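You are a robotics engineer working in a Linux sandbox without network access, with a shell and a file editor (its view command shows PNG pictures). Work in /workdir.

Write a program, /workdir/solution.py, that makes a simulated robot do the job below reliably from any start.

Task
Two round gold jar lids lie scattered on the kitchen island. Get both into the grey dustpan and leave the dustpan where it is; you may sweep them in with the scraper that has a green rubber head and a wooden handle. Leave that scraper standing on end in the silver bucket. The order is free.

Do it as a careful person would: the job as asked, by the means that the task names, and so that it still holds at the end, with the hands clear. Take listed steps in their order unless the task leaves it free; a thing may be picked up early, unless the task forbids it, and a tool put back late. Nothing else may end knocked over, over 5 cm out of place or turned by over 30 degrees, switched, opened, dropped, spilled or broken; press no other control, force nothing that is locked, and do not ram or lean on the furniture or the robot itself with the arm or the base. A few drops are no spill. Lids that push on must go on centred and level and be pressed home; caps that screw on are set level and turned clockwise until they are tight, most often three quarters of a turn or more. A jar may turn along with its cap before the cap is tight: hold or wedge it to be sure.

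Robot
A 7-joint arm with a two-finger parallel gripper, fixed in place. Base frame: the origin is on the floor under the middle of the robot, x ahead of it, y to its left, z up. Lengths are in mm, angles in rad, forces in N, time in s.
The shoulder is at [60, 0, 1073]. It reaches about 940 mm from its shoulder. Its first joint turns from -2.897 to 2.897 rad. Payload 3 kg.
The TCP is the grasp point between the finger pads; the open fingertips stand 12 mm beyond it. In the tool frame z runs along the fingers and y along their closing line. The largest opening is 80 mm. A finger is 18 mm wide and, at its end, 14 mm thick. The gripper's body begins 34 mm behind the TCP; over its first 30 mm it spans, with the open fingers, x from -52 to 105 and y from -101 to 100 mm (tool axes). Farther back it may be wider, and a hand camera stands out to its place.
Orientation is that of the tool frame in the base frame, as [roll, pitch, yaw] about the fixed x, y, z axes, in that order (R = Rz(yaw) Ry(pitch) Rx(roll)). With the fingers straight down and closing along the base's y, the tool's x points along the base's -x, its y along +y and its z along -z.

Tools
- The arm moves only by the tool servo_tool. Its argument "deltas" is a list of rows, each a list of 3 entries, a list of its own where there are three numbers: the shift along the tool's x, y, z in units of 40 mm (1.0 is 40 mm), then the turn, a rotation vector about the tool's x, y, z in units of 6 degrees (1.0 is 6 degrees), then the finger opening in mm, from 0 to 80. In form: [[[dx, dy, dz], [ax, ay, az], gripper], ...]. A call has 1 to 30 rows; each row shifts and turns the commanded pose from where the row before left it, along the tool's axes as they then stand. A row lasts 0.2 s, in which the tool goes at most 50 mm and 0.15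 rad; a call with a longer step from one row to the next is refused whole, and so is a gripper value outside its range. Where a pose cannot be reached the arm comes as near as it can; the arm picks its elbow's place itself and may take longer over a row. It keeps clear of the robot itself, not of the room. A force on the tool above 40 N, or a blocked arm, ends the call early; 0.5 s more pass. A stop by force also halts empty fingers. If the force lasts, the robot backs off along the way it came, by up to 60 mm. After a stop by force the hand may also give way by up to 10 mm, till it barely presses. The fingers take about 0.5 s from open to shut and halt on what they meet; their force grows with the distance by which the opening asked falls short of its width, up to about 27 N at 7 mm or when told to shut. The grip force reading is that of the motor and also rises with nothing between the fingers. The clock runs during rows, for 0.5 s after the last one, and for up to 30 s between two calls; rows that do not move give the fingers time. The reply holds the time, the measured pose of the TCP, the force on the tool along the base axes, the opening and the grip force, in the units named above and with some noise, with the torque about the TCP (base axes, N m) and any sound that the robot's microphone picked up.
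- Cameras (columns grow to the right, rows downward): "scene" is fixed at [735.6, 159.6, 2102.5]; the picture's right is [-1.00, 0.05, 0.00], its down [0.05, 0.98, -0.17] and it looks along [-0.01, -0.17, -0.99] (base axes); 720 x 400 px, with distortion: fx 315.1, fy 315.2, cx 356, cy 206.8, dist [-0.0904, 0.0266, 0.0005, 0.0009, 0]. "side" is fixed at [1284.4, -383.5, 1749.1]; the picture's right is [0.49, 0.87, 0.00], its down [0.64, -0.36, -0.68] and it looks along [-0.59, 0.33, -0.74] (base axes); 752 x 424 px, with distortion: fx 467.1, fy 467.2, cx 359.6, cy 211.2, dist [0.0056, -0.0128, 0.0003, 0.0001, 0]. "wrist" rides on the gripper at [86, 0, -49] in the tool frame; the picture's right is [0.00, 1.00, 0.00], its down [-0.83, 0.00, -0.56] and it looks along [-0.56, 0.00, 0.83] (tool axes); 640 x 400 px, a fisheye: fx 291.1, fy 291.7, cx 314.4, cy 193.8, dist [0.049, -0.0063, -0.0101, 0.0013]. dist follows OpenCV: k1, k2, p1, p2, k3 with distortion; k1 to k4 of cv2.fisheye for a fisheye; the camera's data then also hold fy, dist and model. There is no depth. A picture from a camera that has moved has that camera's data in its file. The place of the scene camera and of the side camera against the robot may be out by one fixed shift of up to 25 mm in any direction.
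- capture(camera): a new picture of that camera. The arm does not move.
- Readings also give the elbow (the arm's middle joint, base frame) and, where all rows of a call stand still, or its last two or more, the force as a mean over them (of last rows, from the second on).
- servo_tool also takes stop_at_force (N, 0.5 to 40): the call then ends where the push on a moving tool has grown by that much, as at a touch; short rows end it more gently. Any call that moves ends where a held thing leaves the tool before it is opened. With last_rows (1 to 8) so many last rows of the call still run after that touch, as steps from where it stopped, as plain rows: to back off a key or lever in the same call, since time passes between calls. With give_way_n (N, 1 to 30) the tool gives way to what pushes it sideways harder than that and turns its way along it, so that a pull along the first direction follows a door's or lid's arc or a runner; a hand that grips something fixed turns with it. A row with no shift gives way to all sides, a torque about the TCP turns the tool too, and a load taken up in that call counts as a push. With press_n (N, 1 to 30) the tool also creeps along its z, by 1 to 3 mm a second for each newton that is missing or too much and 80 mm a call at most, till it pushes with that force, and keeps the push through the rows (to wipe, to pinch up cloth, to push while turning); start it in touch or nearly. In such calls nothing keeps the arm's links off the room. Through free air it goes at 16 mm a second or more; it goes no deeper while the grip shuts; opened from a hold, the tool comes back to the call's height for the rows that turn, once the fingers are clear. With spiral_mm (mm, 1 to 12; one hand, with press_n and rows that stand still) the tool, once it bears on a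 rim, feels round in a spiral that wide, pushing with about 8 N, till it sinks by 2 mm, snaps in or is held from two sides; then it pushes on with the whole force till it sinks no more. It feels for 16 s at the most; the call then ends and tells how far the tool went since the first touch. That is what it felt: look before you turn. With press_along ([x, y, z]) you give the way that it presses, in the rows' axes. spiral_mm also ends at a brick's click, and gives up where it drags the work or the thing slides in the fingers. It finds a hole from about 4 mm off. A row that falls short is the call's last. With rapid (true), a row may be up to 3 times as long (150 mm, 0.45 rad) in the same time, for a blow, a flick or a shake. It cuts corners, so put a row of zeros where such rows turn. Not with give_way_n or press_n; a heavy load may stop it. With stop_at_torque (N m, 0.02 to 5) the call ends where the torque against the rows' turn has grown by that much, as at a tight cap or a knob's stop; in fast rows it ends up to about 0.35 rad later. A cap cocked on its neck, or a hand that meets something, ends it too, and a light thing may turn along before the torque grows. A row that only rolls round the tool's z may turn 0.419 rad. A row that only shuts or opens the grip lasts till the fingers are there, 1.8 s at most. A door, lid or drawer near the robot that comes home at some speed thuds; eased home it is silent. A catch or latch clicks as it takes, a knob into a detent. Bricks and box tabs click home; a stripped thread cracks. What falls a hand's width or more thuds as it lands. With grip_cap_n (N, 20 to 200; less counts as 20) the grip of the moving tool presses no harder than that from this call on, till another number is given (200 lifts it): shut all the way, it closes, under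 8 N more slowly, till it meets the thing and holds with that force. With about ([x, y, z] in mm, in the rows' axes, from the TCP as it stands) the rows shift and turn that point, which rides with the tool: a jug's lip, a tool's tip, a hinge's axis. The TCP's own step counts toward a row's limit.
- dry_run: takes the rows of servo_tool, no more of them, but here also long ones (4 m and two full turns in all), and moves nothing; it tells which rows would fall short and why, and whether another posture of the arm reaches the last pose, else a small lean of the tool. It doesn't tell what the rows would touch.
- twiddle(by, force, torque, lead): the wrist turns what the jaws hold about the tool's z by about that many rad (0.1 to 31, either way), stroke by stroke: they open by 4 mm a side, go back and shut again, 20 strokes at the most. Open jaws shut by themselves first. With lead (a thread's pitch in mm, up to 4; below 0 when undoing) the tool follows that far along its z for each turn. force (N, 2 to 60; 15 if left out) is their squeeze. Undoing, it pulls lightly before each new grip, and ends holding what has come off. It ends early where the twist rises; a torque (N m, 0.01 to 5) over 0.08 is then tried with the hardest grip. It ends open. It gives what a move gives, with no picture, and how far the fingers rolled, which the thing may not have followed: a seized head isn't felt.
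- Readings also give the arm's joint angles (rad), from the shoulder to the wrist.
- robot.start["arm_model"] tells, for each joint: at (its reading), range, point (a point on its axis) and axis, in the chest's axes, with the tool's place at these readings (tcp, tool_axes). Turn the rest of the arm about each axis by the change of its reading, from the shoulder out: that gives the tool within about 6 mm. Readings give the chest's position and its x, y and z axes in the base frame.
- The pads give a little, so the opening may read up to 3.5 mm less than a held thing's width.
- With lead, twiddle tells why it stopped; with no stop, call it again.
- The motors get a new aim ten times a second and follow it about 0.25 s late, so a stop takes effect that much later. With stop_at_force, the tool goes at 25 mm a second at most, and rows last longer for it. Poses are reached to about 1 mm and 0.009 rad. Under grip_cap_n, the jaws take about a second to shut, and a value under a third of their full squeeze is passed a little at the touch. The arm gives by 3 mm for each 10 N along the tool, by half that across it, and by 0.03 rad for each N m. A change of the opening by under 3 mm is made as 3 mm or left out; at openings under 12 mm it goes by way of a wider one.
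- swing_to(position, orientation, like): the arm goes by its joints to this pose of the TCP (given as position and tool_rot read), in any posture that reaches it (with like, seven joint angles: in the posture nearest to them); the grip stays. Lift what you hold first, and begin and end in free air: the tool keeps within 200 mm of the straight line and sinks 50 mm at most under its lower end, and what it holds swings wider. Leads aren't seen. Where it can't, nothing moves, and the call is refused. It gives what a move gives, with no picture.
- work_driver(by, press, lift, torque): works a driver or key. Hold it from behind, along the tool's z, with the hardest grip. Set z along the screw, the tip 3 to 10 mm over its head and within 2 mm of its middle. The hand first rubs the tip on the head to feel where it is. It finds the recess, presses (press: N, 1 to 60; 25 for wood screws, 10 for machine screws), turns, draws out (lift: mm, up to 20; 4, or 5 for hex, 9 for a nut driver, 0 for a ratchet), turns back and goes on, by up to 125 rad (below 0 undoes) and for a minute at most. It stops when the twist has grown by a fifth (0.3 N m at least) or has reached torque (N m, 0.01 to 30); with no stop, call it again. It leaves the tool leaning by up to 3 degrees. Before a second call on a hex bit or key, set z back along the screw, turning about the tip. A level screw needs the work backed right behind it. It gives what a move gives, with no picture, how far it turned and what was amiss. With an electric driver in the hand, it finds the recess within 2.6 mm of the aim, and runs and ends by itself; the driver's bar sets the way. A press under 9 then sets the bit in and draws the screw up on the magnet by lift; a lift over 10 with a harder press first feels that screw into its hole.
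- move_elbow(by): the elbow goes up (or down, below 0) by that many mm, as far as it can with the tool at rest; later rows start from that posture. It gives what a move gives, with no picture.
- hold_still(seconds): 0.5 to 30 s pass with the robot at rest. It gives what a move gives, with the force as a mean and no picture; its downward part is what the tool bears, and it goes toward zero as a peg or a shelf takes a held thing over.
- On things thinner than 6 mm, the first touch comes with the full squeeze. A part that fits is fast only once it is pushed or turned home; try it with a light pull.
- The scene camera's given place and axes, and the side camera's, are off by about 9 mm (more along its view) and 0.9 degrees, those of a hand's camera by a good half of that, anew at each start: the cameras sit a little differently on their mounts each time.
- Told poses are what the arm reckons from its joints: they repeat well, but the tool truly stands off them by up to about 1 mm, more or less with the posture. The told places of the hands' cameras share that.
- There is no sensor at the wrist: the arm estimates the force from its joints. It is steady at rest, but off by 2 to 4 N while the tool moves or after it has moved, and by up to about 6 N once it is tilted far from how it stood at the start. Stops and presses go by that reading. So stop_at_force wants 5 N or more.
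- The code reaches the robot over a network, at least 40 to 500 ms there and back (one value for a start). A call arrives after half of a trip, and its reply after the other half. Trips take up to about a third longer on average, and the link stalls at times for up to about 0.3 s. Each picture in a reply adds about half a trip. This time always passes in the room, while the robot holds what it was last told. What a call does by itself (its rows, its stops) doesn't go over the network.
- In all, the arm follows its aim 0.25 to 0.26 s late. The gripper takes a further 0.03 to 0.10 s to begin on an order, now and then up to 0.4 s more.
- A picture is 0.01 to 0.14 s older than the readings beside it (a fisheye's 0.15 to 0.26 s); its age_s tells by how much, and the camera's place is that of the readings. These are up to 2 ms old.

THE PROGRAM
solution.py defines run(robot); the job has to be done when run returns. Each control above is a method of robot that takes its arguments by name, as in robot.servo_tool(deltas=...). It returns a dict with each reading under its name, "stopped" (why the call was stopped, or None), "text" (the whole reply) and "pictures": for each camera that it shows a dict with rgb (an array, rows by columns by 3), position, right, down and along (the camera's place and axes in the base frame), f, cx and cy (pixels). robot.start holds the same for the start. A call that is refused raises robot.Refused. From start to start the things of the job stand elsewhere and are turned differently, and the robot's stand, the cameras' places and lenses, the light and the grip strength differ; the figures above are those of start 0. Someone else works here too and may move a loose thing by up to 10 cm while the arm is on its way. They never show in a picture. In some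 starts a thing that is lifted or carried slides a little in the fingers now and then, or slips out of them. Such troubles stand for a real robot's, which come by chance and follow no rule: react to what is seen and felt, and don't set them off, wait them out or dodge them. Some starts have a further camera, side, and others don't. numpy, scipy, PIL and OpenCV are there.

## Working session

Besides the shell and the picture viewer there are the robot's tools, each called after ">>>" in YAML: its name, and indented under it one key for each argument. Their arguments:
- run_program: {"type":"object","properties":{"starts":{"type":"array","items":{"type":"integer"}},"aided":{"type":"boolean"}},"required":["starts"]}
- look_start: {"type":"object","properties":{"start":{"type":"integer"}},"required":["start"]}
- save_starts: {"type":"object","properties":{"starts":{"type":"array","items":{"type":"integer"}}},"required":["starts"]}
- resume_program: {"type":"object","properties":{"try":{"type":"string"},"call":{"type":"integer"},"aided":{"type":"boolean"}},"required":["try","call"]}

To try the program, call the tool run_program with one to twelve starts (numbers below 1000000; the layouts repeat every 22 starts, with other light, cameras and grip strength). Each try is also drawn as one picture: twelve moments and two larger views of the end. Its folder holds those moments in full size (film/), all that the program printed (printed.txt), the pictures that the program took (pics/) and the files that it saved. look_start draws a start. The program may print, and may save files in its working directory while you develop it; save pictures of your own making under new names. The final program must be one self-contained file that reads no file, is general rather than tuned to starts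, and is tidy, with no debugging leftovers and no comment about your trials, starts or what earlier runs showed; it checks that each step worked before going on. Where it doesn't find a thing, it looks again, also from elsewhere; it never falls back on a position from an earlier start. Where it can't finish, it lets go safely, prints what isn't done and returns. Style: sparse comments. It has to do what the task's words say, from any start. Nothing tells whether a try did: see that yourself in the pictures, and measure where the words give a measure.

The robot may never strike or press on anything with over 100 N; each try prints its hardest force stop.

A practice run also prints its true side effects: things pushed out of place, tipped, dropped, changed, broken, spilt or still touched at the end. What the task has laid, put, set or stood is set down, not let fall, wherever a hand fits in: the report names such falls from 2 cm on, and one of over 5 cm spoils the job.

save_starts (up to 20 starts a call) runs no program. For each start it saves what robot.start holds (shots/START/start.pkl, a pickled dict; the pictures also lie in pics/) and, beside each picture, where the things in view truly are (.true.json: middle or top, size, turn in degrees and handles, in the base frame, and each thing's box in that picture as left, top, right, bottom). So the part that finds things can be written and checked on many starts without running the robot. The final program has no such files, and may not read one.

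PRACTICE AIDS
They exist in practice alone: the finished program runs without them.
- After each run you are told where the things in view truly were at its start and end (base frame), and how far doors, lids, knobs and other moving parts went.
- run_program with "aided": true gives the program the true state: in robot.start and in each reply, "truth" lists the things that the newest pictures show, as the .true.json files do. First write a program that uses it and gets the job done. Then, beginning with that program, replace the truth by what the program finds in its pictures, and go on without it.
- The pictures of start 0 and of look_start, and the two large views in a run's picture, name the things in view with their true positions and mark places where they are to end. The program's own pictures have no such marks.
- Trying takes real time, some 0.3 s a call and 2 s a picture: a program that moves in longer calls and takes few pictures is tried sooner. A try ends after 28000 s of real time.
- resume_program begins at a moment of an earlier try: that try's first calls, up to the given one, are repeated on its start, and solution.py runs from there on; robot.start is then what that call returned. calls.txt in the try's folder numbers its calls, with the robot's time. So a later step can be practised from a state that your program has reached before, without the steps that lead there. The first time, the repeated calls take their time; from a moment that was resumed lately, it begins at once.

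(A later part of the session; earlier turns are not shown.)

View /workdir/dev/m1.png

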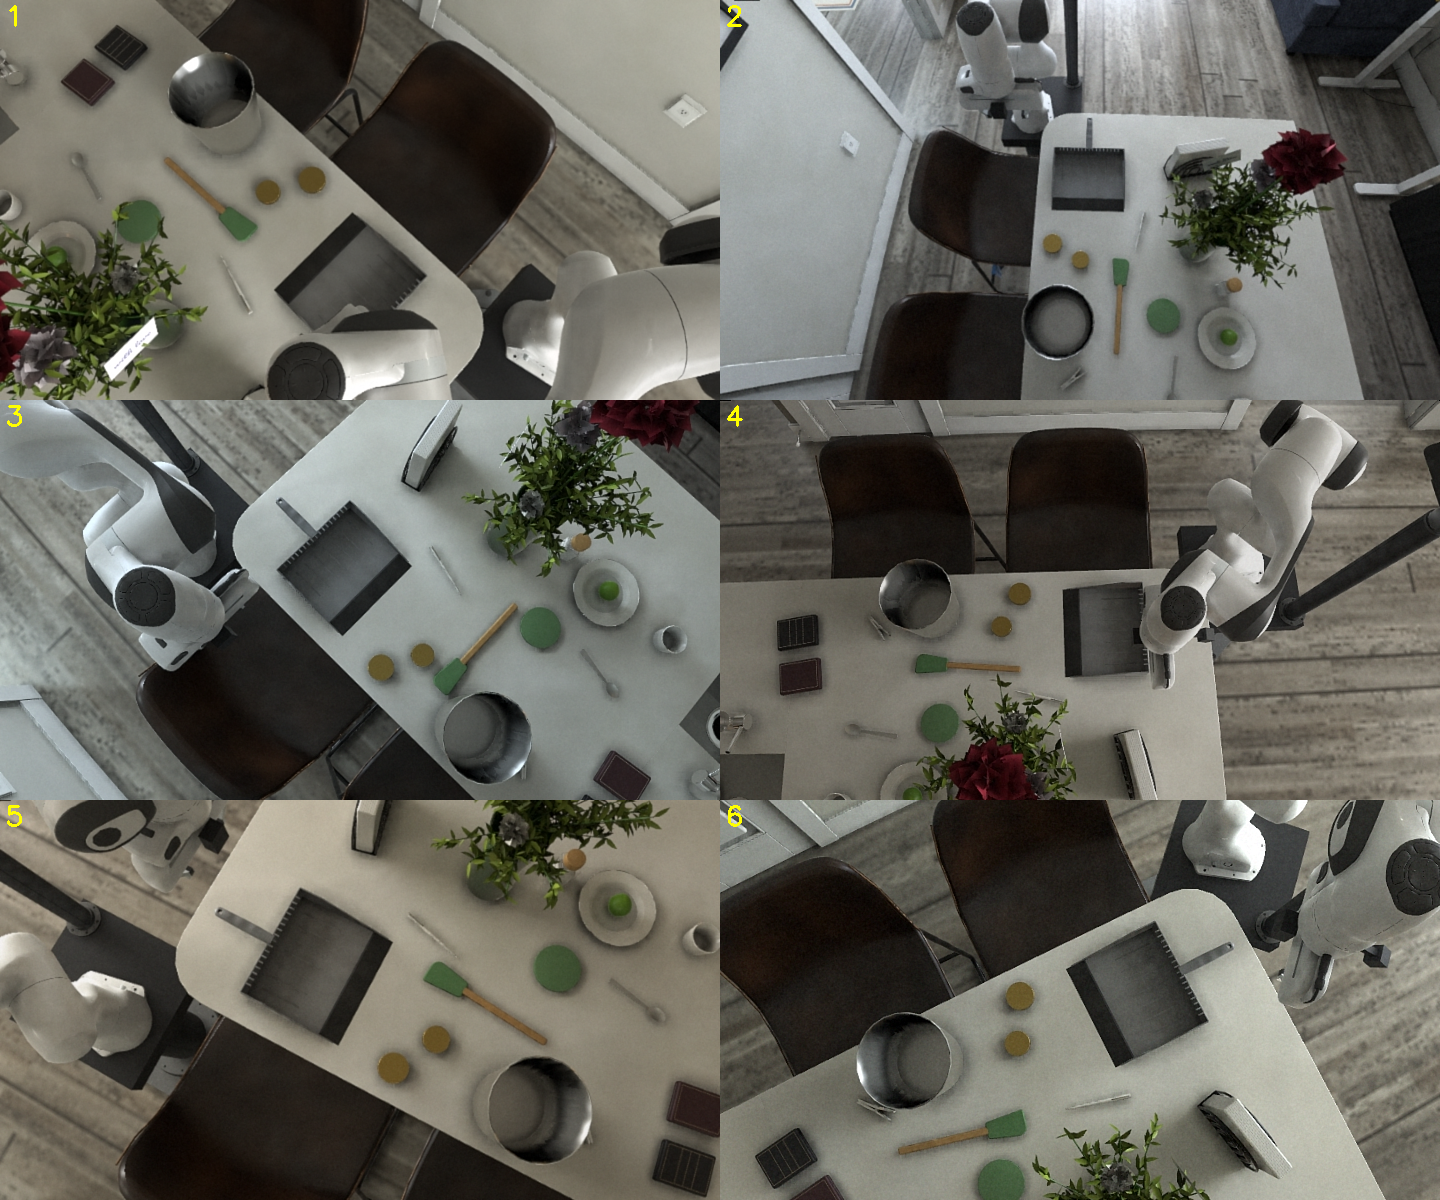

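View /workdir/dev/m2.png

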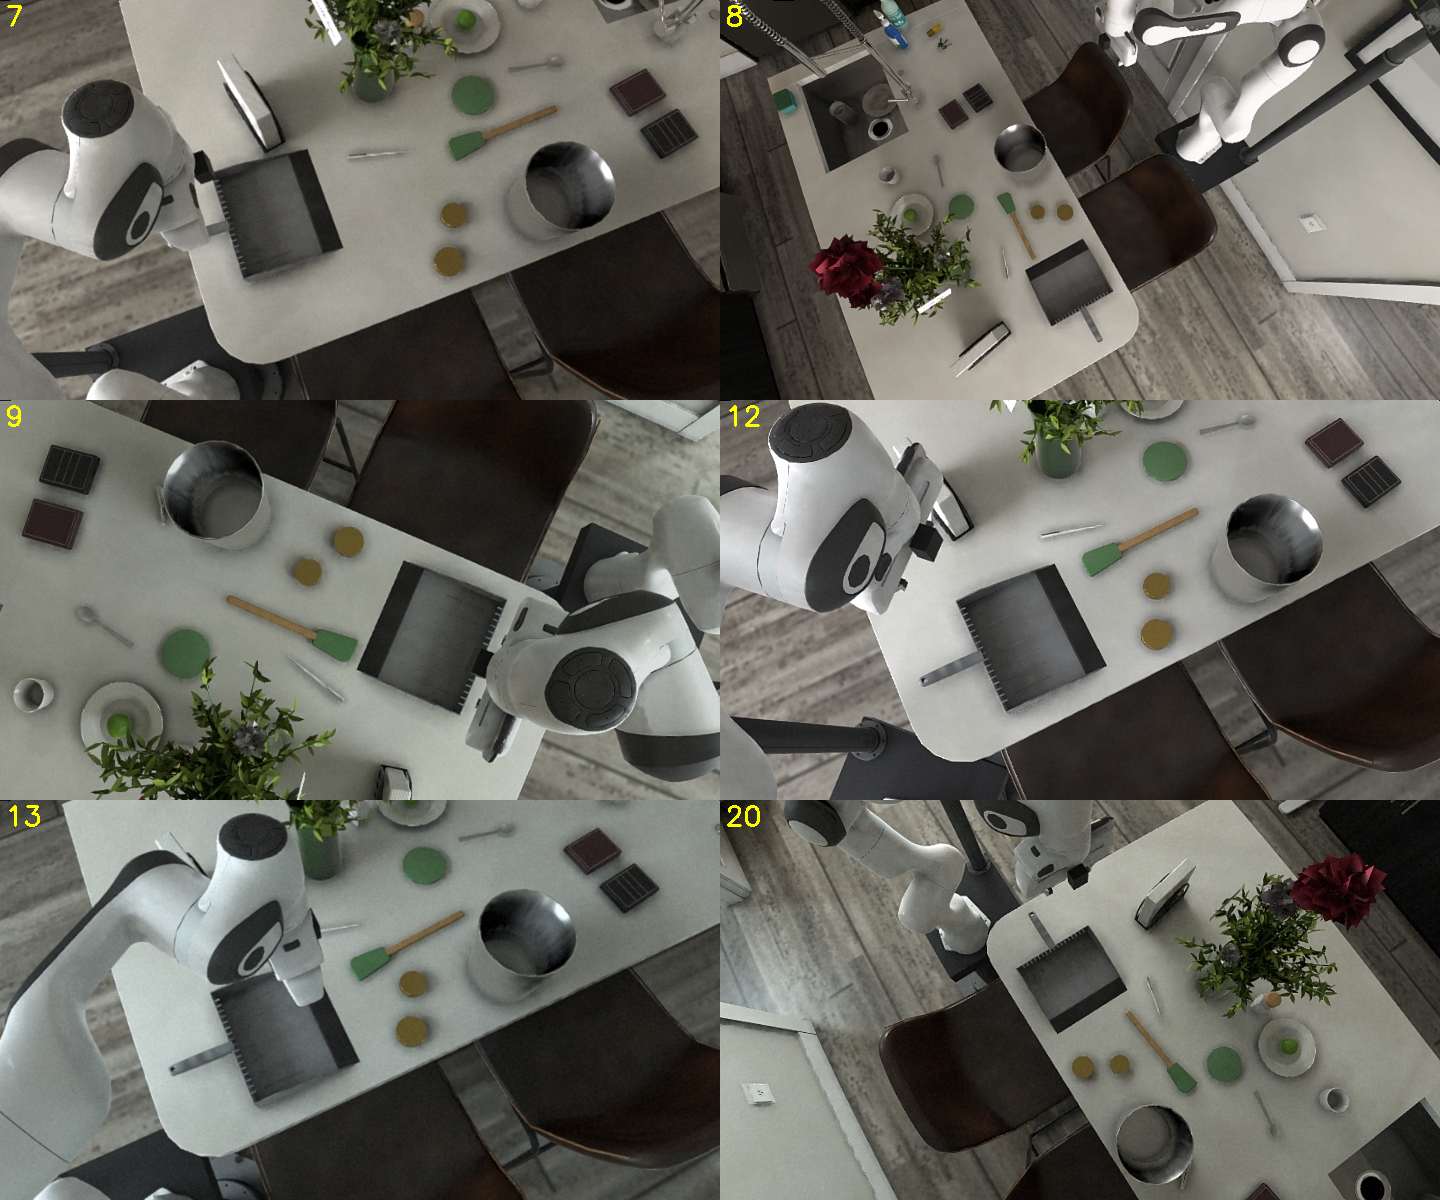

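View /workdir/dev/m3.png

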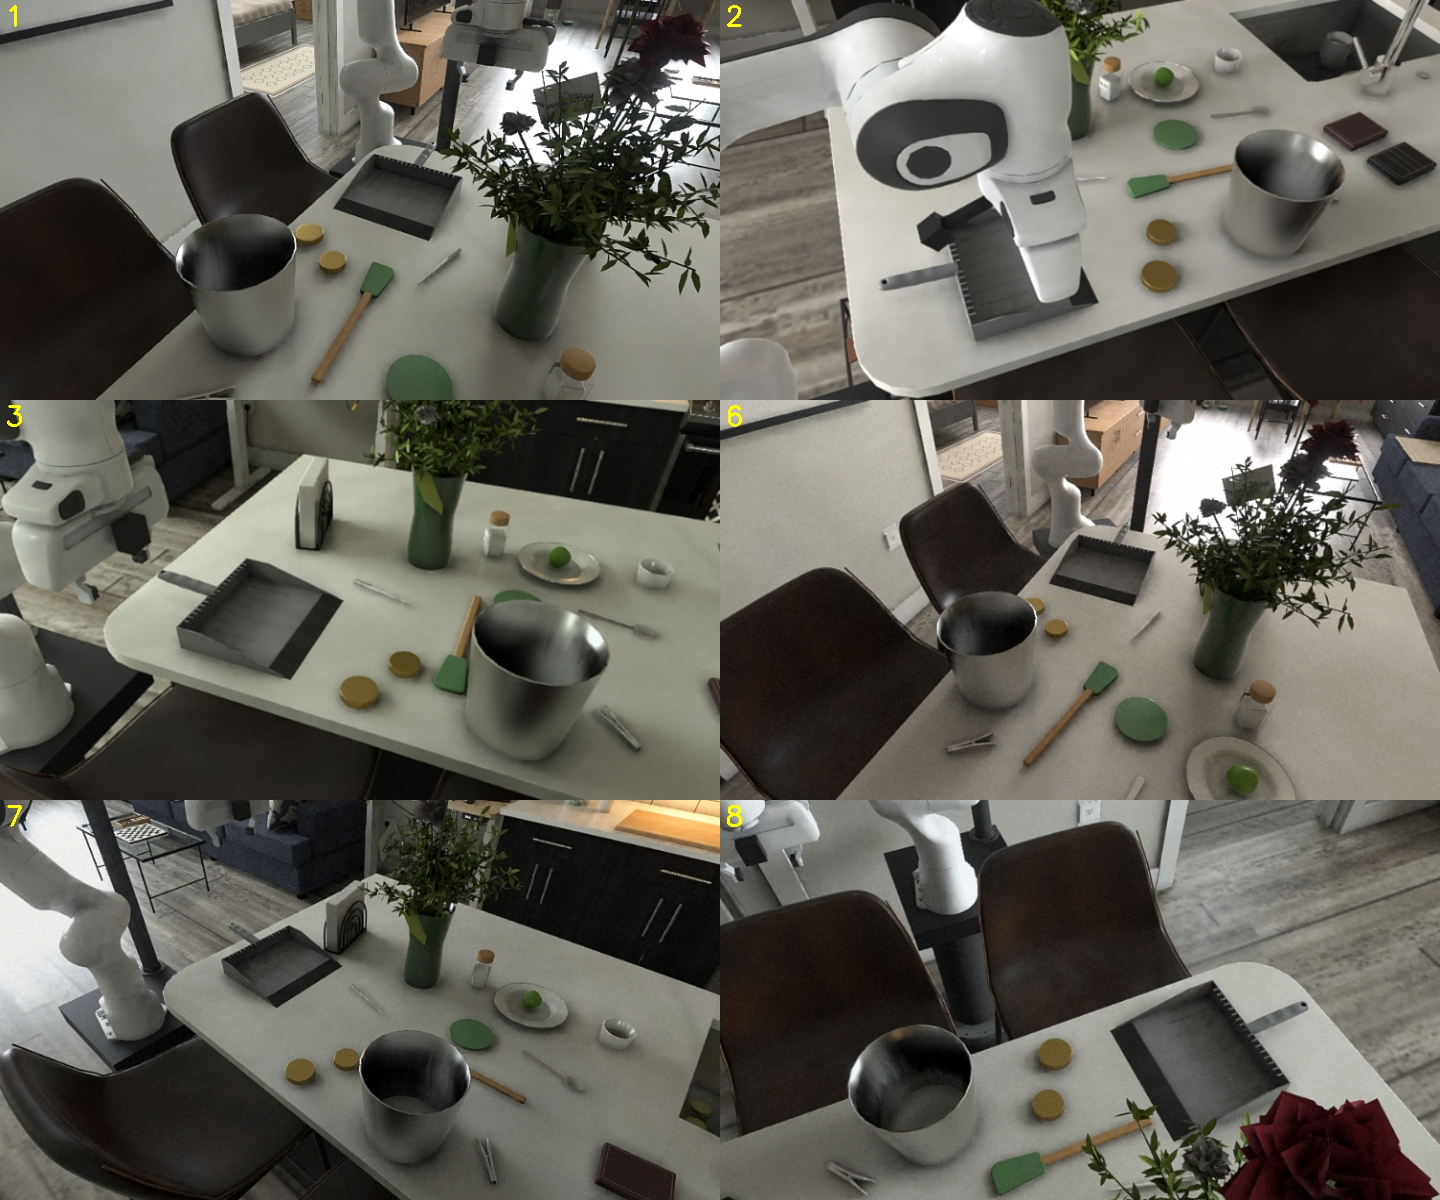

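```bash
cd /workdir; cat > dev/lay.py <<'E'
import pickle,json,glob,numpy as np,cv2
out=[]
for i in range(22):
    t={}
    for f in sorted(glob.glob(f'shots/{i}/pics/*.true.json')):
        for th in json.load(open(f))['things']: t.setdefault(th['name'],th)
    a=np.array(t['salsa jar lid']['centre'][:2]); yaw=np.radians(t['salsa jar lid']['yaw']+90)
    R=np.array([[np.cos(yaw),np.sin(yaw)],[-np.sin(yaw),np.cos(yaw)]])
    T=lambda p: R@(np.array(p[:2])-a)+[670,140]
    sc=t['bowl scraper']; y=np.radians(sc['yaw']); d=np.array([np.cos(y),np.sin(y)])
    c=np.array(sc['centre'][:2]); sh=np.array([60,0])
    print(i,'shoulder',T(sh).round(),'baseyaw',round(-np.degrees(yaw)),'pan',T(t['dustpan']['centre']).round(),'scr',T(c).round(),round((sc['yaw']-np.degrees(yaw)+180)%360-180),'r head end/ handle end',np.linalg.norm(c+140*d-sh).round(),np.linalg.norm(c-140*d-sh).round())
E
python3 dev/lay.py
python3 - <<'E'
import pickle,cv2,numpy as np
ims=[cv2.resize(pickle.load(open(f'/workdir/shots/{i}/start.pkl','rb'))['pictures']['wrist']['rgb'][...,::-1],None,fx=1.1,fy=1.1) for i in (1,4,9,13,17,19)]
cv2.imwrite('/workdir/dev/m1.png',np.vstack([np.hstack(ims[k:k+2]) for k in (0,2,4)]))
E
```

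```text
0 shoulder [ 700. -540.] baseyaw -270 pan [382. 250.] scr [801. 340.] -90 r head end/ handle end 747.0 1025.0
1 shoulder [60.  0.] baseyaw 0 pan [382. 250.] scr [815. 333.] -177 r head end/ handle end 696.0 957.0
2 shoulder [60.  0.] baseyaw 0 pan [382. 250.] scr [851. 348.] 176 r head end/ handle end 743.0 990.0
3 shoulder [60.  0.] baseyaw 0 pan [382. 250.] scr [801. 340.] -90 r head end/ handle end 768.0 883.0
4 shoulder [60.  0.] baseyaw 0 pan [382. 250.] scr [809. 335.] -5 r head end/ handle end 945.0 701.0
5 shoulder [ 60. -50.] baseyaw 0 pan [382. 250.] scr [783. 340.] 175 r head end/ handle end 709.0 942.0
6 shoulder [ 42. -42.] baseyaw -45 pan [382. 250.] scr [913. 355.] 167 r head end/ handle end 851.0 1072.0
7 shoulder [60. 50.] baseyaw 0 pan [302. 370.] scr [914. 376.] -178 r head end/ handle end 783.0 1048.0
8 shoulder [ 700. -540.] baseyaw -270 pan [382. 250.] scr [710. 320.] -1 r head end/ handle end 871.0 872.0
9 shoulder [ 60. -50.] baseyaw 0 pan [382. 250.] scr [711. 342.] -180 r head end/ handle end 644.0 883.0
10 shoulder [60.  0.] baseyaw 0 pan [382. 250.] scr [819. 327.] 178 r head end/ handle end 702.0 955.0
11 shoulder [60. 50.] baseyaw 0 pan [382. 250.] scr [833. 327.] -173 r head end/ handle end 685.0 958.0
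12 shoulder [ 42. -42.] baseyaw -45 pan [382. 250.] scr [746. 339.] -179 r head end/ handle end 679.0 927.0
13 shoulder [60.  0.] baseyaw 0 pan [382. 250.] scr [760. 321.] -175 r head end/ handle end 640.0 903.0
14 shoulder [ 700. -540.] baseyaw -270 pan [382. 250.] scr [801. 340.] -90 r head end/ handle end 747.0 1025.0
15 shoulder [ 700. -540.] baseyaw 90 pan [382. 250.] scr [801. 340.] -90 r head end/ handle end 747.0 1025.0
16 shoulder [60.  0.] baseyaw 0 pan [382. 250.] scr [855. 358.] 167 r head end/ handle end 765.0 987.0
17 shoulder [ 700. -540.] baseyaw 90 pan [382. 250.] scr [801. 340.] -90 r head end/ handle end 747.0 1025.0
18 shoulder [60.  0.] baseyaw 0 pan [382. 250.] scr [853. 348.] 168 r head end/ handle end 757.0 983.0
19 shoulder [60.  0.] baseyaw 0 pan [382. 250.] scr [791. 341.] -180 r head end/ handle end 682.0 935.0
20 shoulder [60. 50.] baseyaw 0 pan [382. 250.] scr [745. 346.] 5 r head end/ handle end 880.0 615.0
21 shoulder [60.  0.] baseyaw 0 pan [382. 250.] scr [801. 340.] -90 r head end/ handle end 768.0 883.0
```

View /workdir/dev/m1.png

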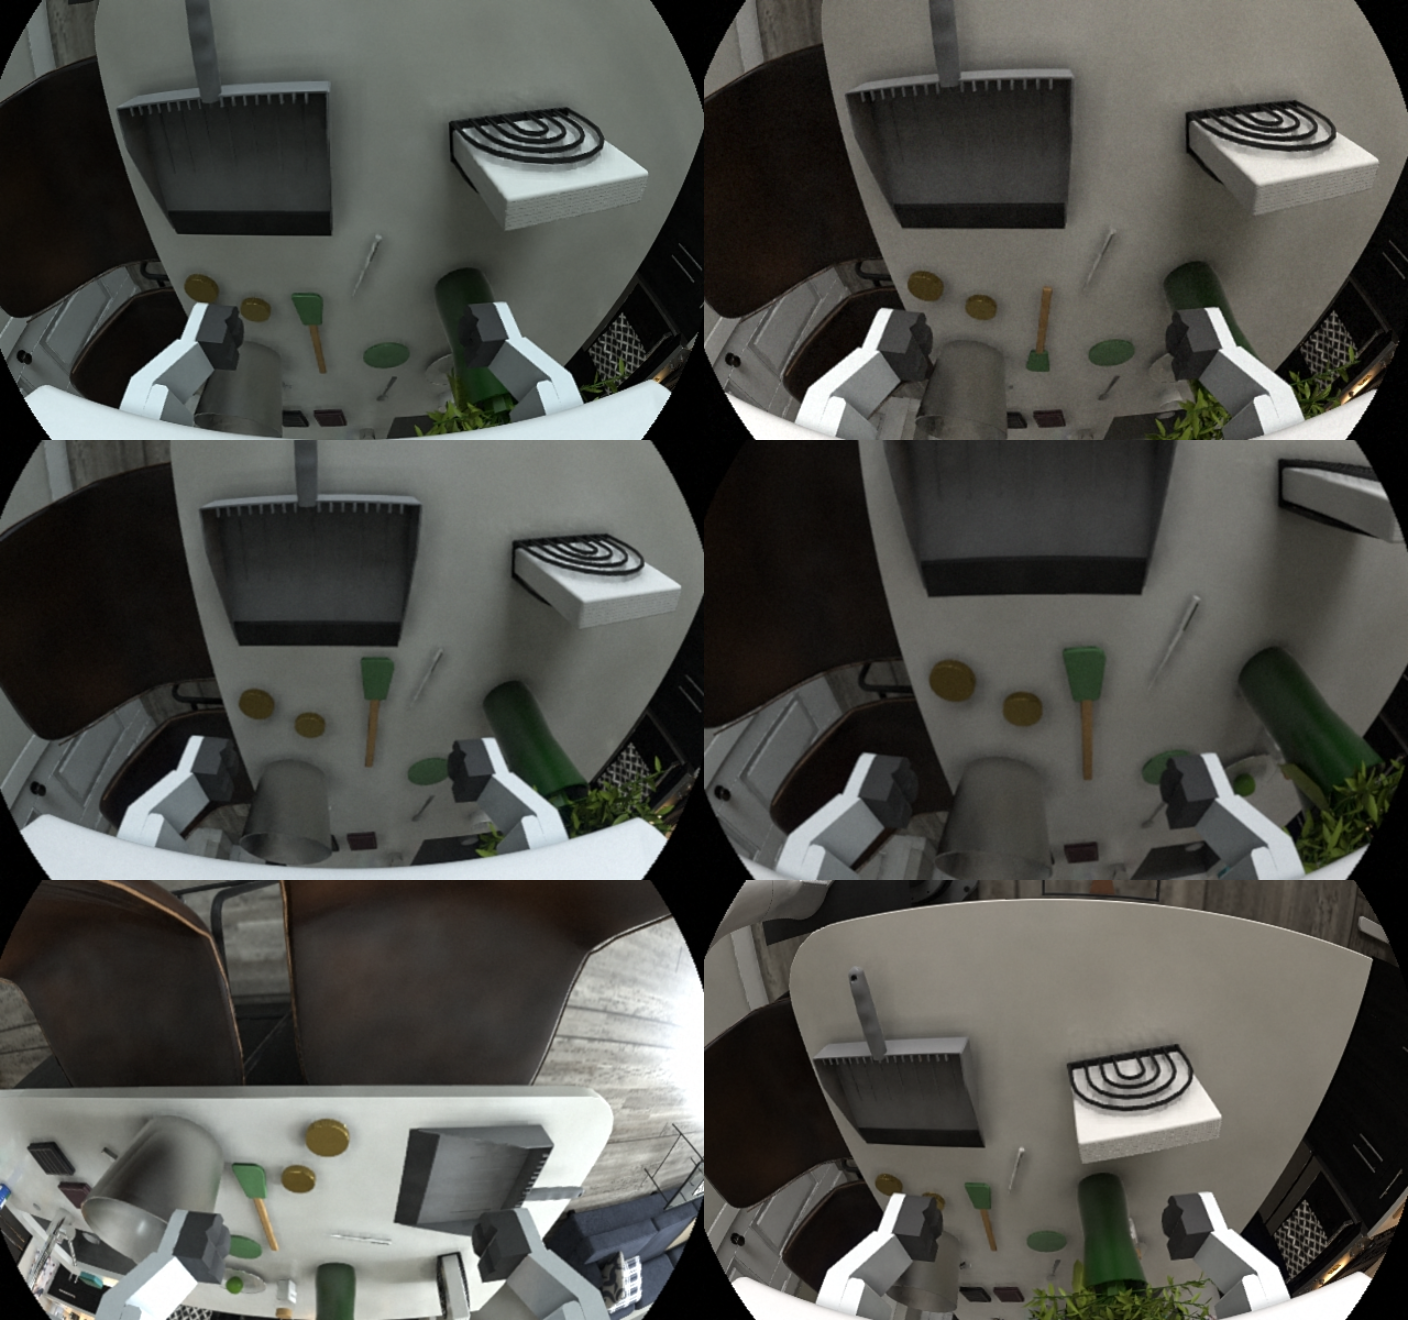

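```bash
cd /workdir; cat > dev/cams.py <<'E'
import pickle,numpy as np
from scipy.spatial.transform import Rotation as Ro
np.set_printoptions(suppress=True,precision=2,linewidth=200)
for i in range(40):
    s=pickle.load(open(f'shots/{i}/start.pkl','rb'))
    R=Ro.from_euler('xyz',s['tool_rot']).as_matrix(); w=s['pictures']['wrist']
    sd=s['pictures'].get('side')
    print(i,R.T@(w['position']-s['position']),R.T@w['along'],R.T@w['right'],w['f'],w['cx'],w['cy'],w['model'],w['rgb'].shape,np.array(s['tool_rot']),np.array(s['joint angles']),s['pictures']['scene']['along'])
E
python3 dev/cams.py; cat shots/1/pics/000_wrist.true.json | head -c 1500
```

```text
0 [ 85.8    0.68 -48.8 ] [-0.56 -0.    0.83] [0. 1. 0.] 291.1 314.4 193.8 fisheye (400, 640, 3) [ 3.14  0.   -3.14] [-0.4  -0.54 -0.32  1.98 -0.16  1.68 -0.69] [-0.01 -0.17 -0.99]
1 [ 85.5    0.24 -48.7 ] [-0.56  0.    0.83] [-0.  1. -0.] 291.1 314.4 193.8 fisheye (400, 640, 3) [-3.14  0.   -3.14] [ 0.88 -0.23  0.03  1.94  0.01  1.42  0.91] [ 0.21 -0.22 -0.95]
2 [ 86.6    0.09 -48.4 ] [-0.56 -0.    0.83] [-0.  1.  0.] 291.1 314.4 193.8 fisheye (400, 640, 3) [ 3.14  0.   -3.14] [ 0.02 -0.62  0.05  2.22  0.03  1.55  0.06] [-0.38 -0.01 -0.93]
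3 [ 86.1    1.07 -48.8 ] [-0.56  0.    0.83] [ 0.  1. -0.] 291.1 314.4 193.8 fisheye (400, 640, 3) [ 3.14  0.   -3.14] [-0.   -0.69 -0.04  2.4  -0.03  1.43 -0.04] [-0.1   0.1  -0.99]
4 [ 85.     0.34 -48.5 ] [-0.56 -0.    0.83] [-0.  1.  0.] 291.1 314.4 193.8 fisheye (400, 640, 3) [3.14 0.   3.14] [ 0.81 -0.3   0.03  2.    0.01  1.45  0.84] [-0.01 -0.26 -0.97]
5 [ 86.4   -0.81 -48.8 ] [-0.56  0.    0.83] [0. 1. 0.] 291.1 314.4 193.8 fisheye (400, 640, 3) [-3.14  0.   -3.14] [ 1.12 -0.56 -0.04  2.25 -0.02  1.45  1.09] [-0.08  0.14 -0.99]
6 [ 85.35  -0.46 -48.59] [-0.56  0.    0.83] [ 0.  1. -0.] 291.1 314.4 193.8 fisheye (400, 640, 3) [ 3.14  0.   -3.14] [ 1.17 -0.47  0.47  1.95  0.21  1.62  1.61] [ 0.04 -0.12 -0.99]
7 [ 85.8    0.91 -48.63] [-0.56 -0.    0.83] [0. 1. 0.] 291.1 314.4 193.8 fisheye (400, 640, 3) [-3.14 -0.    3.14] [ 0.82 -0.59  0.09  2.12  0.05  1.62  0.9 ] [ 0.09  0.25 -0.96]
8 [ 85.2   -0.23 -48.5 ] [-0.56  0.    0.83] [-0.  1. -0.] 291.1 314.4 193.8 fisheye (400, 640, 3) [-3.14  0.   -3.14] [-0.17 -0.45 -0.54  2.15 -0.23  1.39 -0.63] [-0.11 -0.19 -0.98]
9 [ 86.8   -0.88 -48.7 ] [-0.56  0.    0.83] [-0.  1. -0.] 291.1 314.4 193.8 fisheye (400, 640, 3) [-3.14  0.   -3.14] [ 0.77 -0.28  0.04  1.92  0.01  1.51  0.81] [ 0.04 -0.09 -0.99]
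10 [ 85.3    0.52 -48.43] [-0.56 -0.    0.83] [-0.  1. -0.] 291.1 314.4 193.8 fisheye (400, 640, 3) [-3.14 -0.   -3.14] [ 0.79 -0.27  0.03  2.01  0.01  1.41  0.81] [ 0.16  0.02 -0.99]
11 [ 86.     0.79 -48.97] [-0.56 -0.    0.83] [0. 1. 0.] 291.1 314.4 193.8 fisheye (400, 640, 3) [ 3.14  0.   -3.14] [-0.18 -0.65 -0.11  2.14 -0.07  1.65 -0.28] [-0.1  -0.11 -0.99]
12 [ 86.8   -0.39 -48.63] [-0.56  0.    0.83] [ 0.  1. -0.] 291.1 314.4 193.8 fisheye (400, 640, 3) [-3.14 -0.   -3.14] [ 1.07 -0.23  0.53  1.74  0.12  1.61  1.59] [-0.08  0.25 -0.96]
13 [ 85.9    0.93 -48.5 ] [-0.56 -0.    0.83] [-0.  1.  0.] 291.1 314.4 193.8 fisheye (400, 640, 3) [-3.14  0.    3.14] [ 0.54 -0.18  0.01  1.96  0.    1.36  0.54] [ 0.15  0.33 -0.93]
14 [ 85.9   -0.59 -48.4 ] [-0.56 -0.    0.83] [-0.  1.  0.] 291.1 314.4 193.8 fisheye (400, 640, 3) [-3.14  0.    3.14] [-0.49 -0.53 -0.11  2.06 -0.06  1.61 -0.59] [-0.29 -0.15 -0.94]
15 [ 85.1   -0.09 -48.7 ] [-0.56  0.    0.83] [-0.  1. -0.] 291.1 314.4 193.8 fisheye (400, 640, 3) [3.14 0.   3.14] [-0.45 -0.48 -0.31  2.2  -0.14  1.41 -0.7 ] [-0.11 -0.07 -0.99]
16 [ 85.2   -0.36 -48.7 ] [-0.56  0.    0.83] [0. 1. 0.] 291.1 314.4 193.8 fisheye (400, 640, 3) [-3.14  0.    3.14] [ 0.01 -0.37  0.    2.13  0.    1.38  0.01] [ 0.19  0.01 -0.98]
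17 [ 85.3    0.93 -48.6 ] [-0.56  0.    0.83] [0. 1. 0.] 291.1 314.4 193.8 fisheye (400, 640, 3) [ 3.14  0.   -3.14] [ 0.07 -0.3   0.04  2.03  0.01  1.42  0.12] [-0.16  0.19 -0.97]
18 [ 85.3    0.08 -48.7 ] [-0.56 -0.    0.83] [-0.  1.  0.] 291.1 314.4 193.8 fisheye (400, 640, 3) [ 3.14  0.   -3.14] [ 0.28 -0.41  0.06  2.05  0.02  1.5   0.33] [-0.28 -0.19 -0.94]
19 [ 86.5    0.82 -48.7 ] [-0.56 -0.    0.83] [0. 1. 0.] 291.1 314.4 193.8 fisheye (400, 640, 3) [-3.14  0.    3.14] [ 1.19 -0.11  0.02  1.68  0.    1.57  1.21] [-0.08  0.08 -0.99]
20 [ 85.7    0.42 -48.7 ] [-0.56  0.    0.83] [0. 1. 0.] 291.1 314.4 193.8 fisheye (400, 640, 3) [-3.14  0.    3.14] [ 0.63 -0.53  0.09  2.06  0.04  1.61  0.71] [-0.16  0.1  -0.98]
21 [ 85.1   -0.39 -48.33] [-0.56  0.    0.83] [-0.  1. -0.] 291.1 314.4 193.8 fisheye (400, 640, 3) [-3.14 -0.   -3.14] [-0.43 -0.43 -0.03  2.18 -0.01  1.4  -0.46] [ 0.08  0.15 -0.99]
22 [ 85.35   0.34 -48.57] [-0.56 -0.    0.83] [-0.  1.  0.] 291.1 314.4 193.8 fisheye (400, 640, 3) [-3.14 -0.01  3.14] [-0.28 -0.51 -0.08  2.09 -0.04  1.57 -0.35] [-0.05 -0.19 -0.98]
23 [ 84.3    0.89 -45.8 ] [-0.56  0.    0.83] [0. 1. 0.] 291.1 314.4 193.8 fisheye (400, 640, 3) [ 3.14  0.   -3.14] [ 0.79 -0.42  0.07  2.04  0.03  1.52  0.85] [-0.14  0.32 -0.94]
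24 [ 85.4   -0.46 -48.6 ] [-0.56  0.    0.83] [ 0.  1. -0.] 291.1 314.4 193.8 fisheye (400, 640, 3) [3.14 0.   3.14] [ 0.15 -0.35  0.03  2.1   0.01  1.39  0.18] [ 0.14 -0.2  -0.97]
25 [ 85.    -0.12 -48.63] [-0.56 -0.    0.83] [-0.  1. -0.] 291.1 314.4 193.8 fisheye (400, 640, 3) [ 3.14 -0.    3.14] [ 0.28 -0.18  0.02  1.81  0.    1.52  0.3 ] [-0.29 -0.21 -0.93]
26 [ 86.5    0.72 -48.7 ] [-0.56  0.    0.83] [-0.  1. -0.] 291.1 314.4 193.8 fisheye (400, 640, 3) [-3.14  0.    3.14] [ 0.79 -0.61  0.08  2.16  0.05  1.59  0.86] [-0.32  0.2  -0.93]
27 [ 85.6   -0.67 -48.6 ] [-0.56 -0.    0.83] [-0.  1. -0.] 291.1 314.4 193.8 fisheye (400, 640, 3) [3.14 0.   3.14] [ 0.04 -0.64  0.06  2.13  0.04  1.66  0.08] [-0.18 -0.03 -0.98]
28 [ 87.    -0.62 -48.7 ] [-0.56 -0.    0.83] [0. 1. 0.] 291.1 314.4 193.8 fisheye (400, 640, 3) [-3.14  0.    3.14] [ 1.24 -0.07  0.04  1.81  0.    1.41  1.27] [ 0.11 -0.06 -0.99]
29 [ 86.4   -0.37 -48.67] [-0.56 -0.    0.83] [-0.  1.  0.] 291.1 314.4 193.8 fisheye (400, 640, 3) [ 3.14  0.   -3.14] [-0.03 -0.22 -0.07  1.82 -0.01  1.54 -0.1 ] [ 0.08 -0.15 -0.99]
30 [ 85.5    0.26 -48.8 ] [-0.56 -0.    0.83] [-0.  1.  0.] 291.1 314.4 193.8 fisheye (400, 640, 3) [3.14 0.   3.14] [ 0.26 -0.46  0.04  2.2   0.02  1.41  0.3 ] [-0.11 -0.13 -0.99]
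31 [ 84.8   -0.39 -48.5 ] [-0.56  0.    0.83] [ 0.  1. -0.] 291.1 314.4 193.8 fisheye (400, 640, 3) [3.14 0.   3.14] [ 0.13 -0.37  0.07  1.93  0.02  1.58  0.19] [ 0.05 -0.21 -0.98]
32 [ 85.7   -0.66 -48.6 ] [-0.56 -0.    0.83] [-0.  1.  0.] 291.1 314.4 193.8 fisheye (400, 640, 3) [3.14 0.   3.14] [-0.15 -0.64 -0.09  2.3  -0.05  1.49 -0.21] [ 0.09  0.16 -0.98]
33 [ 86.8   -0.09 -48.77] [-0.56 -0.    0.83] [-0.  1. -0.] 291.1 314.4 193.8 fisheye (400, 640, 3) [3.14 0.   3.14] [-0.02 -0.64 -0.09  2.18 -0.05  1.59 -0.09] [-0.15  0.07 -0.99]
34 [ 86.1   -0.87 -48.5 ] [-0.56  0.    0.83] [ 0.  1. -0.] 291.1 314.4 193.8 fisheye (400, 640, 3) [3.14 0.   3.14] [ 1.   -0.48  0.05  2.19  0.02  1.44  1.04] [ 0.17  0.18 -0.97]
35 [ 85.4   -0.38 -48.7 ] [-0.56 -0.    0.83] [-0.  1.  0.] 291.1 314.4 193.8 fisheye (400, 640, 3) [-3.14  0.   -3.14] [-0.01 -0.64 -0.07  2.25 -0.04  1.53 -0.07] [-0.11 -0.03 -0.99]
36 [ 86.5    0.56 -48.7 ] [-0.56 -0.    0.83] [-0.  1. -0.] 291.1 314.4 193.8 fisheye (400, 640, 3) [-3.14  0.    3.14] [ 0.44 -0.5   0.07  2.1   0.03  1.54  0.5 ] [-0.23  0.22 -0.95]
37 [ 85.9    0.84 -48.7 ] [-0.56  0.    0.83] [-0.  1. -0.] 291.1 314.4 193.8 fisheye (400, 640, 3) [3.14 0.   3.14] [ 0.01 -0.61 -0.02  2.15 -0.01  1.6  -0.01] [-0.11  0.07 -0.99]
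38 [ 86.5   -0.53 -48.5 ] [-0.56  0.    0.83] [ 0.  1. -0.] 291.1 314.4 193.8 fisheye (400, 640, 3) [-3.14  0.   -3.14] [ 0.24 -0.66  0.07  2.36  0.04  1.44  0.28] [ 0.13 -0.04 -0.99]
39 [ 85.5    0.49 -48.67] [-0.56  0.    0.83] [0. 1. 0.] 291.1 314.4 193.8 fisheye (400, 640, 3) [-3.14  0.    3.14] [-0.35 -0.73 -0.11  2.33 -0.07  1.54 -0.43] [-0.06 -0.21 -0.98]
{"time_s": 0.0, "things": [{"name": "salsa jar lid", "centre": [670.0, 140.0, 922.0], "size": [61.0, 61.0, 15.0], "yaw": -90.0, "tilt": 0, "foot_top_z": [915.0, 930.0], "box": [167, 249, 200, 276]}, {"name": "dustpan", "centre": [382.0, 250.0, 947.0], "size": [343.0, 245.0, 64.0], "yaw": 0.0, "tilt": 0, "foot_top_z": [915.0, 979.0], "handles": [[263.0, 250.0, 964.0]], "box": [99, -41, 305, 215]}, {"name": "pesto jar lid", "centre": [720.0, 230.0, 922.0], "size": [54.0, 54.0, 15.0], "yaw": -90.0, "tilt": 0, "foot_top_z": [915.0, 930.0], "box": [218, 269, 246, 294]}, {"name": "bowl scraper", "centre": [815.0, 333.0, 919.0], "size": [280.0, 53.0, 9.0], "yaw": -177.0, "tilt": 0, "foot_top_z": [915.0, 924.0], "box": [265, 266, 298, 340]}, {"name": "napkin pack", "centre": [390.0, 600.0, 997.0], "size": [165.0, 36.0, 155.0], "yaw": -78.0, "tilt": 0, "foot_top_z": [920.0, 1075.0], "box": [411, 95, 591, 211]}, {"name": "napkin holder", "centre": [390.0, 600.0, 981.0], "size": [170.0, 58.0, 133.0], "yaw": -78.0, "tilt": 0, "foot_top_z": [915.0, 1048.0], "box": [406, 85, 553, 179]}, {"name": "bouquet", "centre": [689.0, 592.0, 1227.0], "size": [382.0, 311.0, 600.0], "yaw": -90.0, "tilt": 0, "foot_top_z": [927.0, 1527.0], "box": [376, 306, 582, 398]}, {"name": "pen", "centre": [620.0, 420.0, 919.0], "size": [142.0, 9.0, 9.0], "yaw": -15.0, "tilt": 0, "foot_top_z": [915.0, 924.0], "box": [319, 213, 348, 273]}, {"name": "flower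 vase", "centre": [670.0, 590.0, 1025.0], "size": [112.0, 109.
```

```bash
cd /workdir; cat > dev/base.py <<'E'
import numpy as np, cv2, pickle, time, os
from scipy.spatial.transform import Rotation as Rot
np.set_printoptions(suppress=True,precision=2,linewidth=200)
SH=np.array([60.,0,1073])
def tool_rot(heading,tilt=0.,spin=0.):
    """fingers lean by tilt toward heading; camera behind when spin=0"""
    R0=np.diag([-1.,1,-1])
    return Rot.from_euler('z',heading).as_matrix()@Rot.from_euler('y',-tilt).as_matrix()@R0@Rot.from_euler('z',spin).as_matrix()
class Arm:
    def __init__(s,robot):
        s.r=robot; s.last=robot.start; s.gap=80.; s.log=[]
    @property
    def p(s): return np.array(s.last['position'],float)
    @property
    def R(s): return Rot.from_euler('xyz',s.last['tool_rot']).as_matrix()
    def note(s,tag,rep):
        s.last=rep
        print(tag,'t',rep['time_s'],'p',rep['position'],'F',rep['force'],'T',rep['ft_torque'],'gap',rep['finger_gap'],rep['gripper_force'],'q',rep['joint angles'],'el',rep['elbow'],'stop',rep['stopped'],list(rep.get('pictures',{})))
        return rep
    def rows(s,p,R,step=40,turn=0.12,gap=None):
        p0,R0=s.p,s.R
        rv=Rot.from_matrix(R0.T@R).as_rotvec()
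        n=max(1,int(np.ceil(max(np.linalg.norm(p-p0)/step,np.linalg.norm(rv)/turn))))
        out=[]
        for k in range(n):
            Rk=R0@Rot.from_rotvec(rv*k/n).as_matrix()
            out.append([(Rk.T@(p-p0)/n/40).tolist(),(np.degrees(rv)/n/6).tolist(),s.gap if gap is None else gap])
        return out
    def move(s,p,R=None,step=40,turn=0.12,**kw):
        p=np.array(p,float); R=s.R if R is None else R
        rows=s.rows(p,R,step,turn)
        for k in range(0,len(rows),30):
            rep=s.note('move',s.r.servo_tool(deltas=rows[k:k+30],**kw))
            if rep['stopped']: break
        print('   err',s.p-p,np.degrees(Rot.from_matrix(s.R@R.T).as_rotvec()))
        return rep
    def grip(s,g,n=1,**kw):
        s.gap=g
        return s.note('grip',s.r.servo_tool(deltas=[[[0,0,0],[0,0,0],g]]*n,**kw))
    def shot(s,cam='wrist',tag=''):
        rep=s.r.capture(camera=cam); s.log.append((tag,cam,dict(rep))); return rep
    def save(s,name='log.pkl'): pickle.dump(s.log,open(name,'wb'))
E
cat dev/base.py > solution.py; cat >> solution.py <<'E'
def run(robot):
    print(os.getcwd(), os.listdir('.'))
    a=Arm(robot)
    T={t['name']:t for t in robot.start['truth']} if isinstance(robot.start['truth'],list) else robot.start['truth']
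    print(robot.start['truth'])
    t0=time.time()
    rep=a.move([450,200,1250],tool_rot(0.4,0)); print(time.time()-t0); print(rep['text']); print(rep.keys())
    r=a.shot(); print(r['text'], r.keys())
    a.move([480,250,1100],tool_rot(0,-0.3)); a.shot()
    a.move([400,130,1120],tool_rot(0.9,0)); a.shot()
    a.move([600,200,1150],tool_rot(0.3,0)); a.shot()
    a.move([700,150,1250],tool_rot(0.2,0.3)); a.shot()
    a.move([820,160,1280],tool_rot(0.2,0.9)); a.shot()
    a.move([700,100,1130],tool_rot(0.2,0.9)); a.shot()
    a.move([700,330,1000],tool_rot(0.05,0.3)); a.shot()
    a.move([670,140,1000],tool_rot(0.2,0)); a.shot()
    print(robot.dry_run(deltas=[[[-5,0,0],[0,0,0],80]])['text'])
    for g in (60,40,20,0,80):
        a.grip(g); a.shot()
    a.shot('scene'); a.shot('side')
    a.move([670,140,931],tool_rot(0.2,0),step=15); a.shot()
    a.grip(0); a.shot()
    a.move([670,140,1000],step=20); a.shot()
    a.note('hold',robot.hold_still(seconds=1))
    a.move([670,140,925],step=5,stop_at_force=6); a.shot()
    a.grip(80)
    a.move([670,140,1100]); a.shot()
    a.save()
E
```

```text
(no output)
```

>>> run_program:
  starts: [1]
  aided: true

```text
start 1: the program ran to its end; ended at 42 s after 43 calls; force stops 0; side effects: none; picture: runs/003_start1/film.png
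truly, at the start (base frame, mm): salsa jar lid middle [670.0, 140.0, 922.0], turned -90.0 degrees; dustpan middle [382.0, 250.0, 947.0], turned 0.0 degrees; pesto jar lid middle [720.0, 230.0, 922.0], turned -90.0 degrees; bowl scraper middle [815.0, 333.0, 919.0], turned -177.0 degrees; napkin pack middle [390.0, 600.0, 997.0], turned -78.0 degrees; napkin holder middle [390.0, 600.0, 981.0], turned -78.0 degrees; bouquet middle [689.0, 592.0, 1227.0], turned -90.0 degrees; pen middle [620.0, 420.0, 919.0], turned -15.0 degrees; flower vase middle [670.0, 590.0, 1025.0], turned -90.0 degrees
truly, at the end (base frame, mm): salsa jar lid middle [670.0, 141.0, 922.0], turned -90.0 degrees; dustpan middle [382.0, 250.0, 947.0], turned 0.0 degrees; pesto jar lid middle [720.0, 230.0, 922.0], turned -90.0 degrees; bowl scraper middle [815.0, 333.0, 919.0], turned -177.0 degrees; ice bucket middle [910.0, 180.0, 1000.0], turned -90.0 degrees; pen middle [620.0, 420.0, 919.0], turned -15.0 degrees; near bar stool middle [500.0, -31.0, 541.0], turned 180.0 degrees; bag clip middle [1055.0, 216.0, 921.0], turned -49.0 degrees; coaster middle [880.0, 480.0, 919.0], turned -90.0 degrees; bag clip jaw middle [1064.0, 219.0, 920.0], turned to -0.0 degrees (shut 0.0, open 20.0)
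truly, parts that move: bag clip jaw turns from 0 (shut) to 20 (open) degrees: -0 at the start, -0 to -0 on the way, -0 at the end
e axes)
grip t 20.9 p [669.9, 140.4, 999.6] F [0.8, -0.6, -1.7] T [0.14, -0.01, 0.01] gap 60.0 0.1 q [0.691, 0.34, -0.51, 1.854, 0.195, 0.998, -0.103] el [219.1, 79.2, 1346.9] stop None []
grip t 22.3 p [669.9, 140.4, 999.6] F [0.7, -0.6, -1.7] T [0.13, -0.02, 0.02] gap 40.1 0.1 q [0.691, 0.34, -0.51, 1.854, 0.195, 0.998, -0.103] el [219.1, 79.2, 1346.9] stop None []
grip t 23.7 p [669.9, 140.4, 999.6] F [0.7, -0.6, -1.7] T [0.13, -0.03, 0.01] gap 19.9 0.1 q [0.691, 0.34, -0.51, 1.854, 0.195, 0.998, -0.103] el [219.1, 79.2, 1346.9] stop None []
grip t 25.1 p [669.9, 140.4, 999.6] F [0.8, -0.6, -1.7] T [0.14, -0.01, 0.01] gap 0.0 30.4 q [0.691, 0.34, -0.51, 1.854, 0.195, 0.998, -0.103] el [219.1, 79.2, 1346.9] stop None []
grip t 26.6 p [669.9, 140.5, 999.6] F [0.7, -0.6, -1.7] T [0.14, -0.02, 0.02] gap 80.0 0.1 q [0.691, 0.34, -0.51, 1.854, 0.195, 0.998, -0.103] el [219.1, 79.2, 1346.9] stop None []
move t 29.1 p [670.0, 139.6, 930.6] F [0.0, -1.0, 0.8] T [0.15, -0.05, 0.13] gap 80.0 0.1 q [0.656, 0.436, -0.466, 1.904, 0.255, 0.86, -0.141] el [241.1, 92.8, 1328.0] stop None []
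   err [ 0.  -0.4 -0.4] [0.07 0.13 0.03]
grip t 31.0 p [670.0, 139.8, 930.8] F [-0.1, -0.9, 0.6] T [0.14, -0.06, 0.13] gap 59.3 39.1 q [0.656, 0.436, -0.466, 1.904, 0.255, 0.859, -0.141] el [241.1, 92.8, 1328.0] stop None []
move t 32.7 p [670.4, 140.3, 999.9] F [-0.2, -1.9, -0.8] T [0.16, -0.12, -0.24] gap 59.3 38.9 q [0.67, 0.337, -0.487, 1.852, 0.185, 0.998, -0.096] el [220.1, 77.0, 1347.0] stop None []
   err [ 0.4  0.3 -0.1] [0. 0. 0.]
hold t 34.7 p [670.4, 140.3, 999.9] F [-0.1, -1.9, -0.6] T [0.16, -0.1, -0.25] gap 59.3 39.0 q [0.668, 0.337, -0.487, 1.852, 0.185, 0.998, -0.096] el [220.1, 77.0, 1347.0] stop None []
move t 38.6 p [669.7, 140.4, 930.8] F [-2.3, -1.6, 0.5] T [0.2, -0.19, -0.05] gap 59.3 39.0 q [0.67, 0.438, -0.48, 1.904, 0.264, 0.862, -0.145] el [240.9, 94.9, 1328.0] stop stopped in row 15: the force on the tool changed by as much as was asked; the commanded pose now lies on the row's line, as far along as the tool got []
   err [-0.3  0.4  5.8] [-0.02  0.11 -0.  ]
grip t 39.9 p [669.8, 140.4, 930.8] F [-1.9, -1.5, -0.4] T [0.19, -0.18, -0.06] gap 80.0 0.1 q [0.67, 0.438, -0.48, 1.904, 0.264, 0.86, -0.145] el [240.9, 94.9, 1328.0] stop None []
move t 41.6 p [670.8, 140.0, 1100.3] F [1.5, -1.8, 0.9] T [0.11, 0.24, -0.15] gap 80.0 0.0 q [0.679, 0.25, -0.506, 1.703, 0.127, 1.222, -0.058] el [199.9, 62.1, 1361.1] stop None []
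   err [0.8 0.  0.3] [-0.04 -0.13  0.  ]
```

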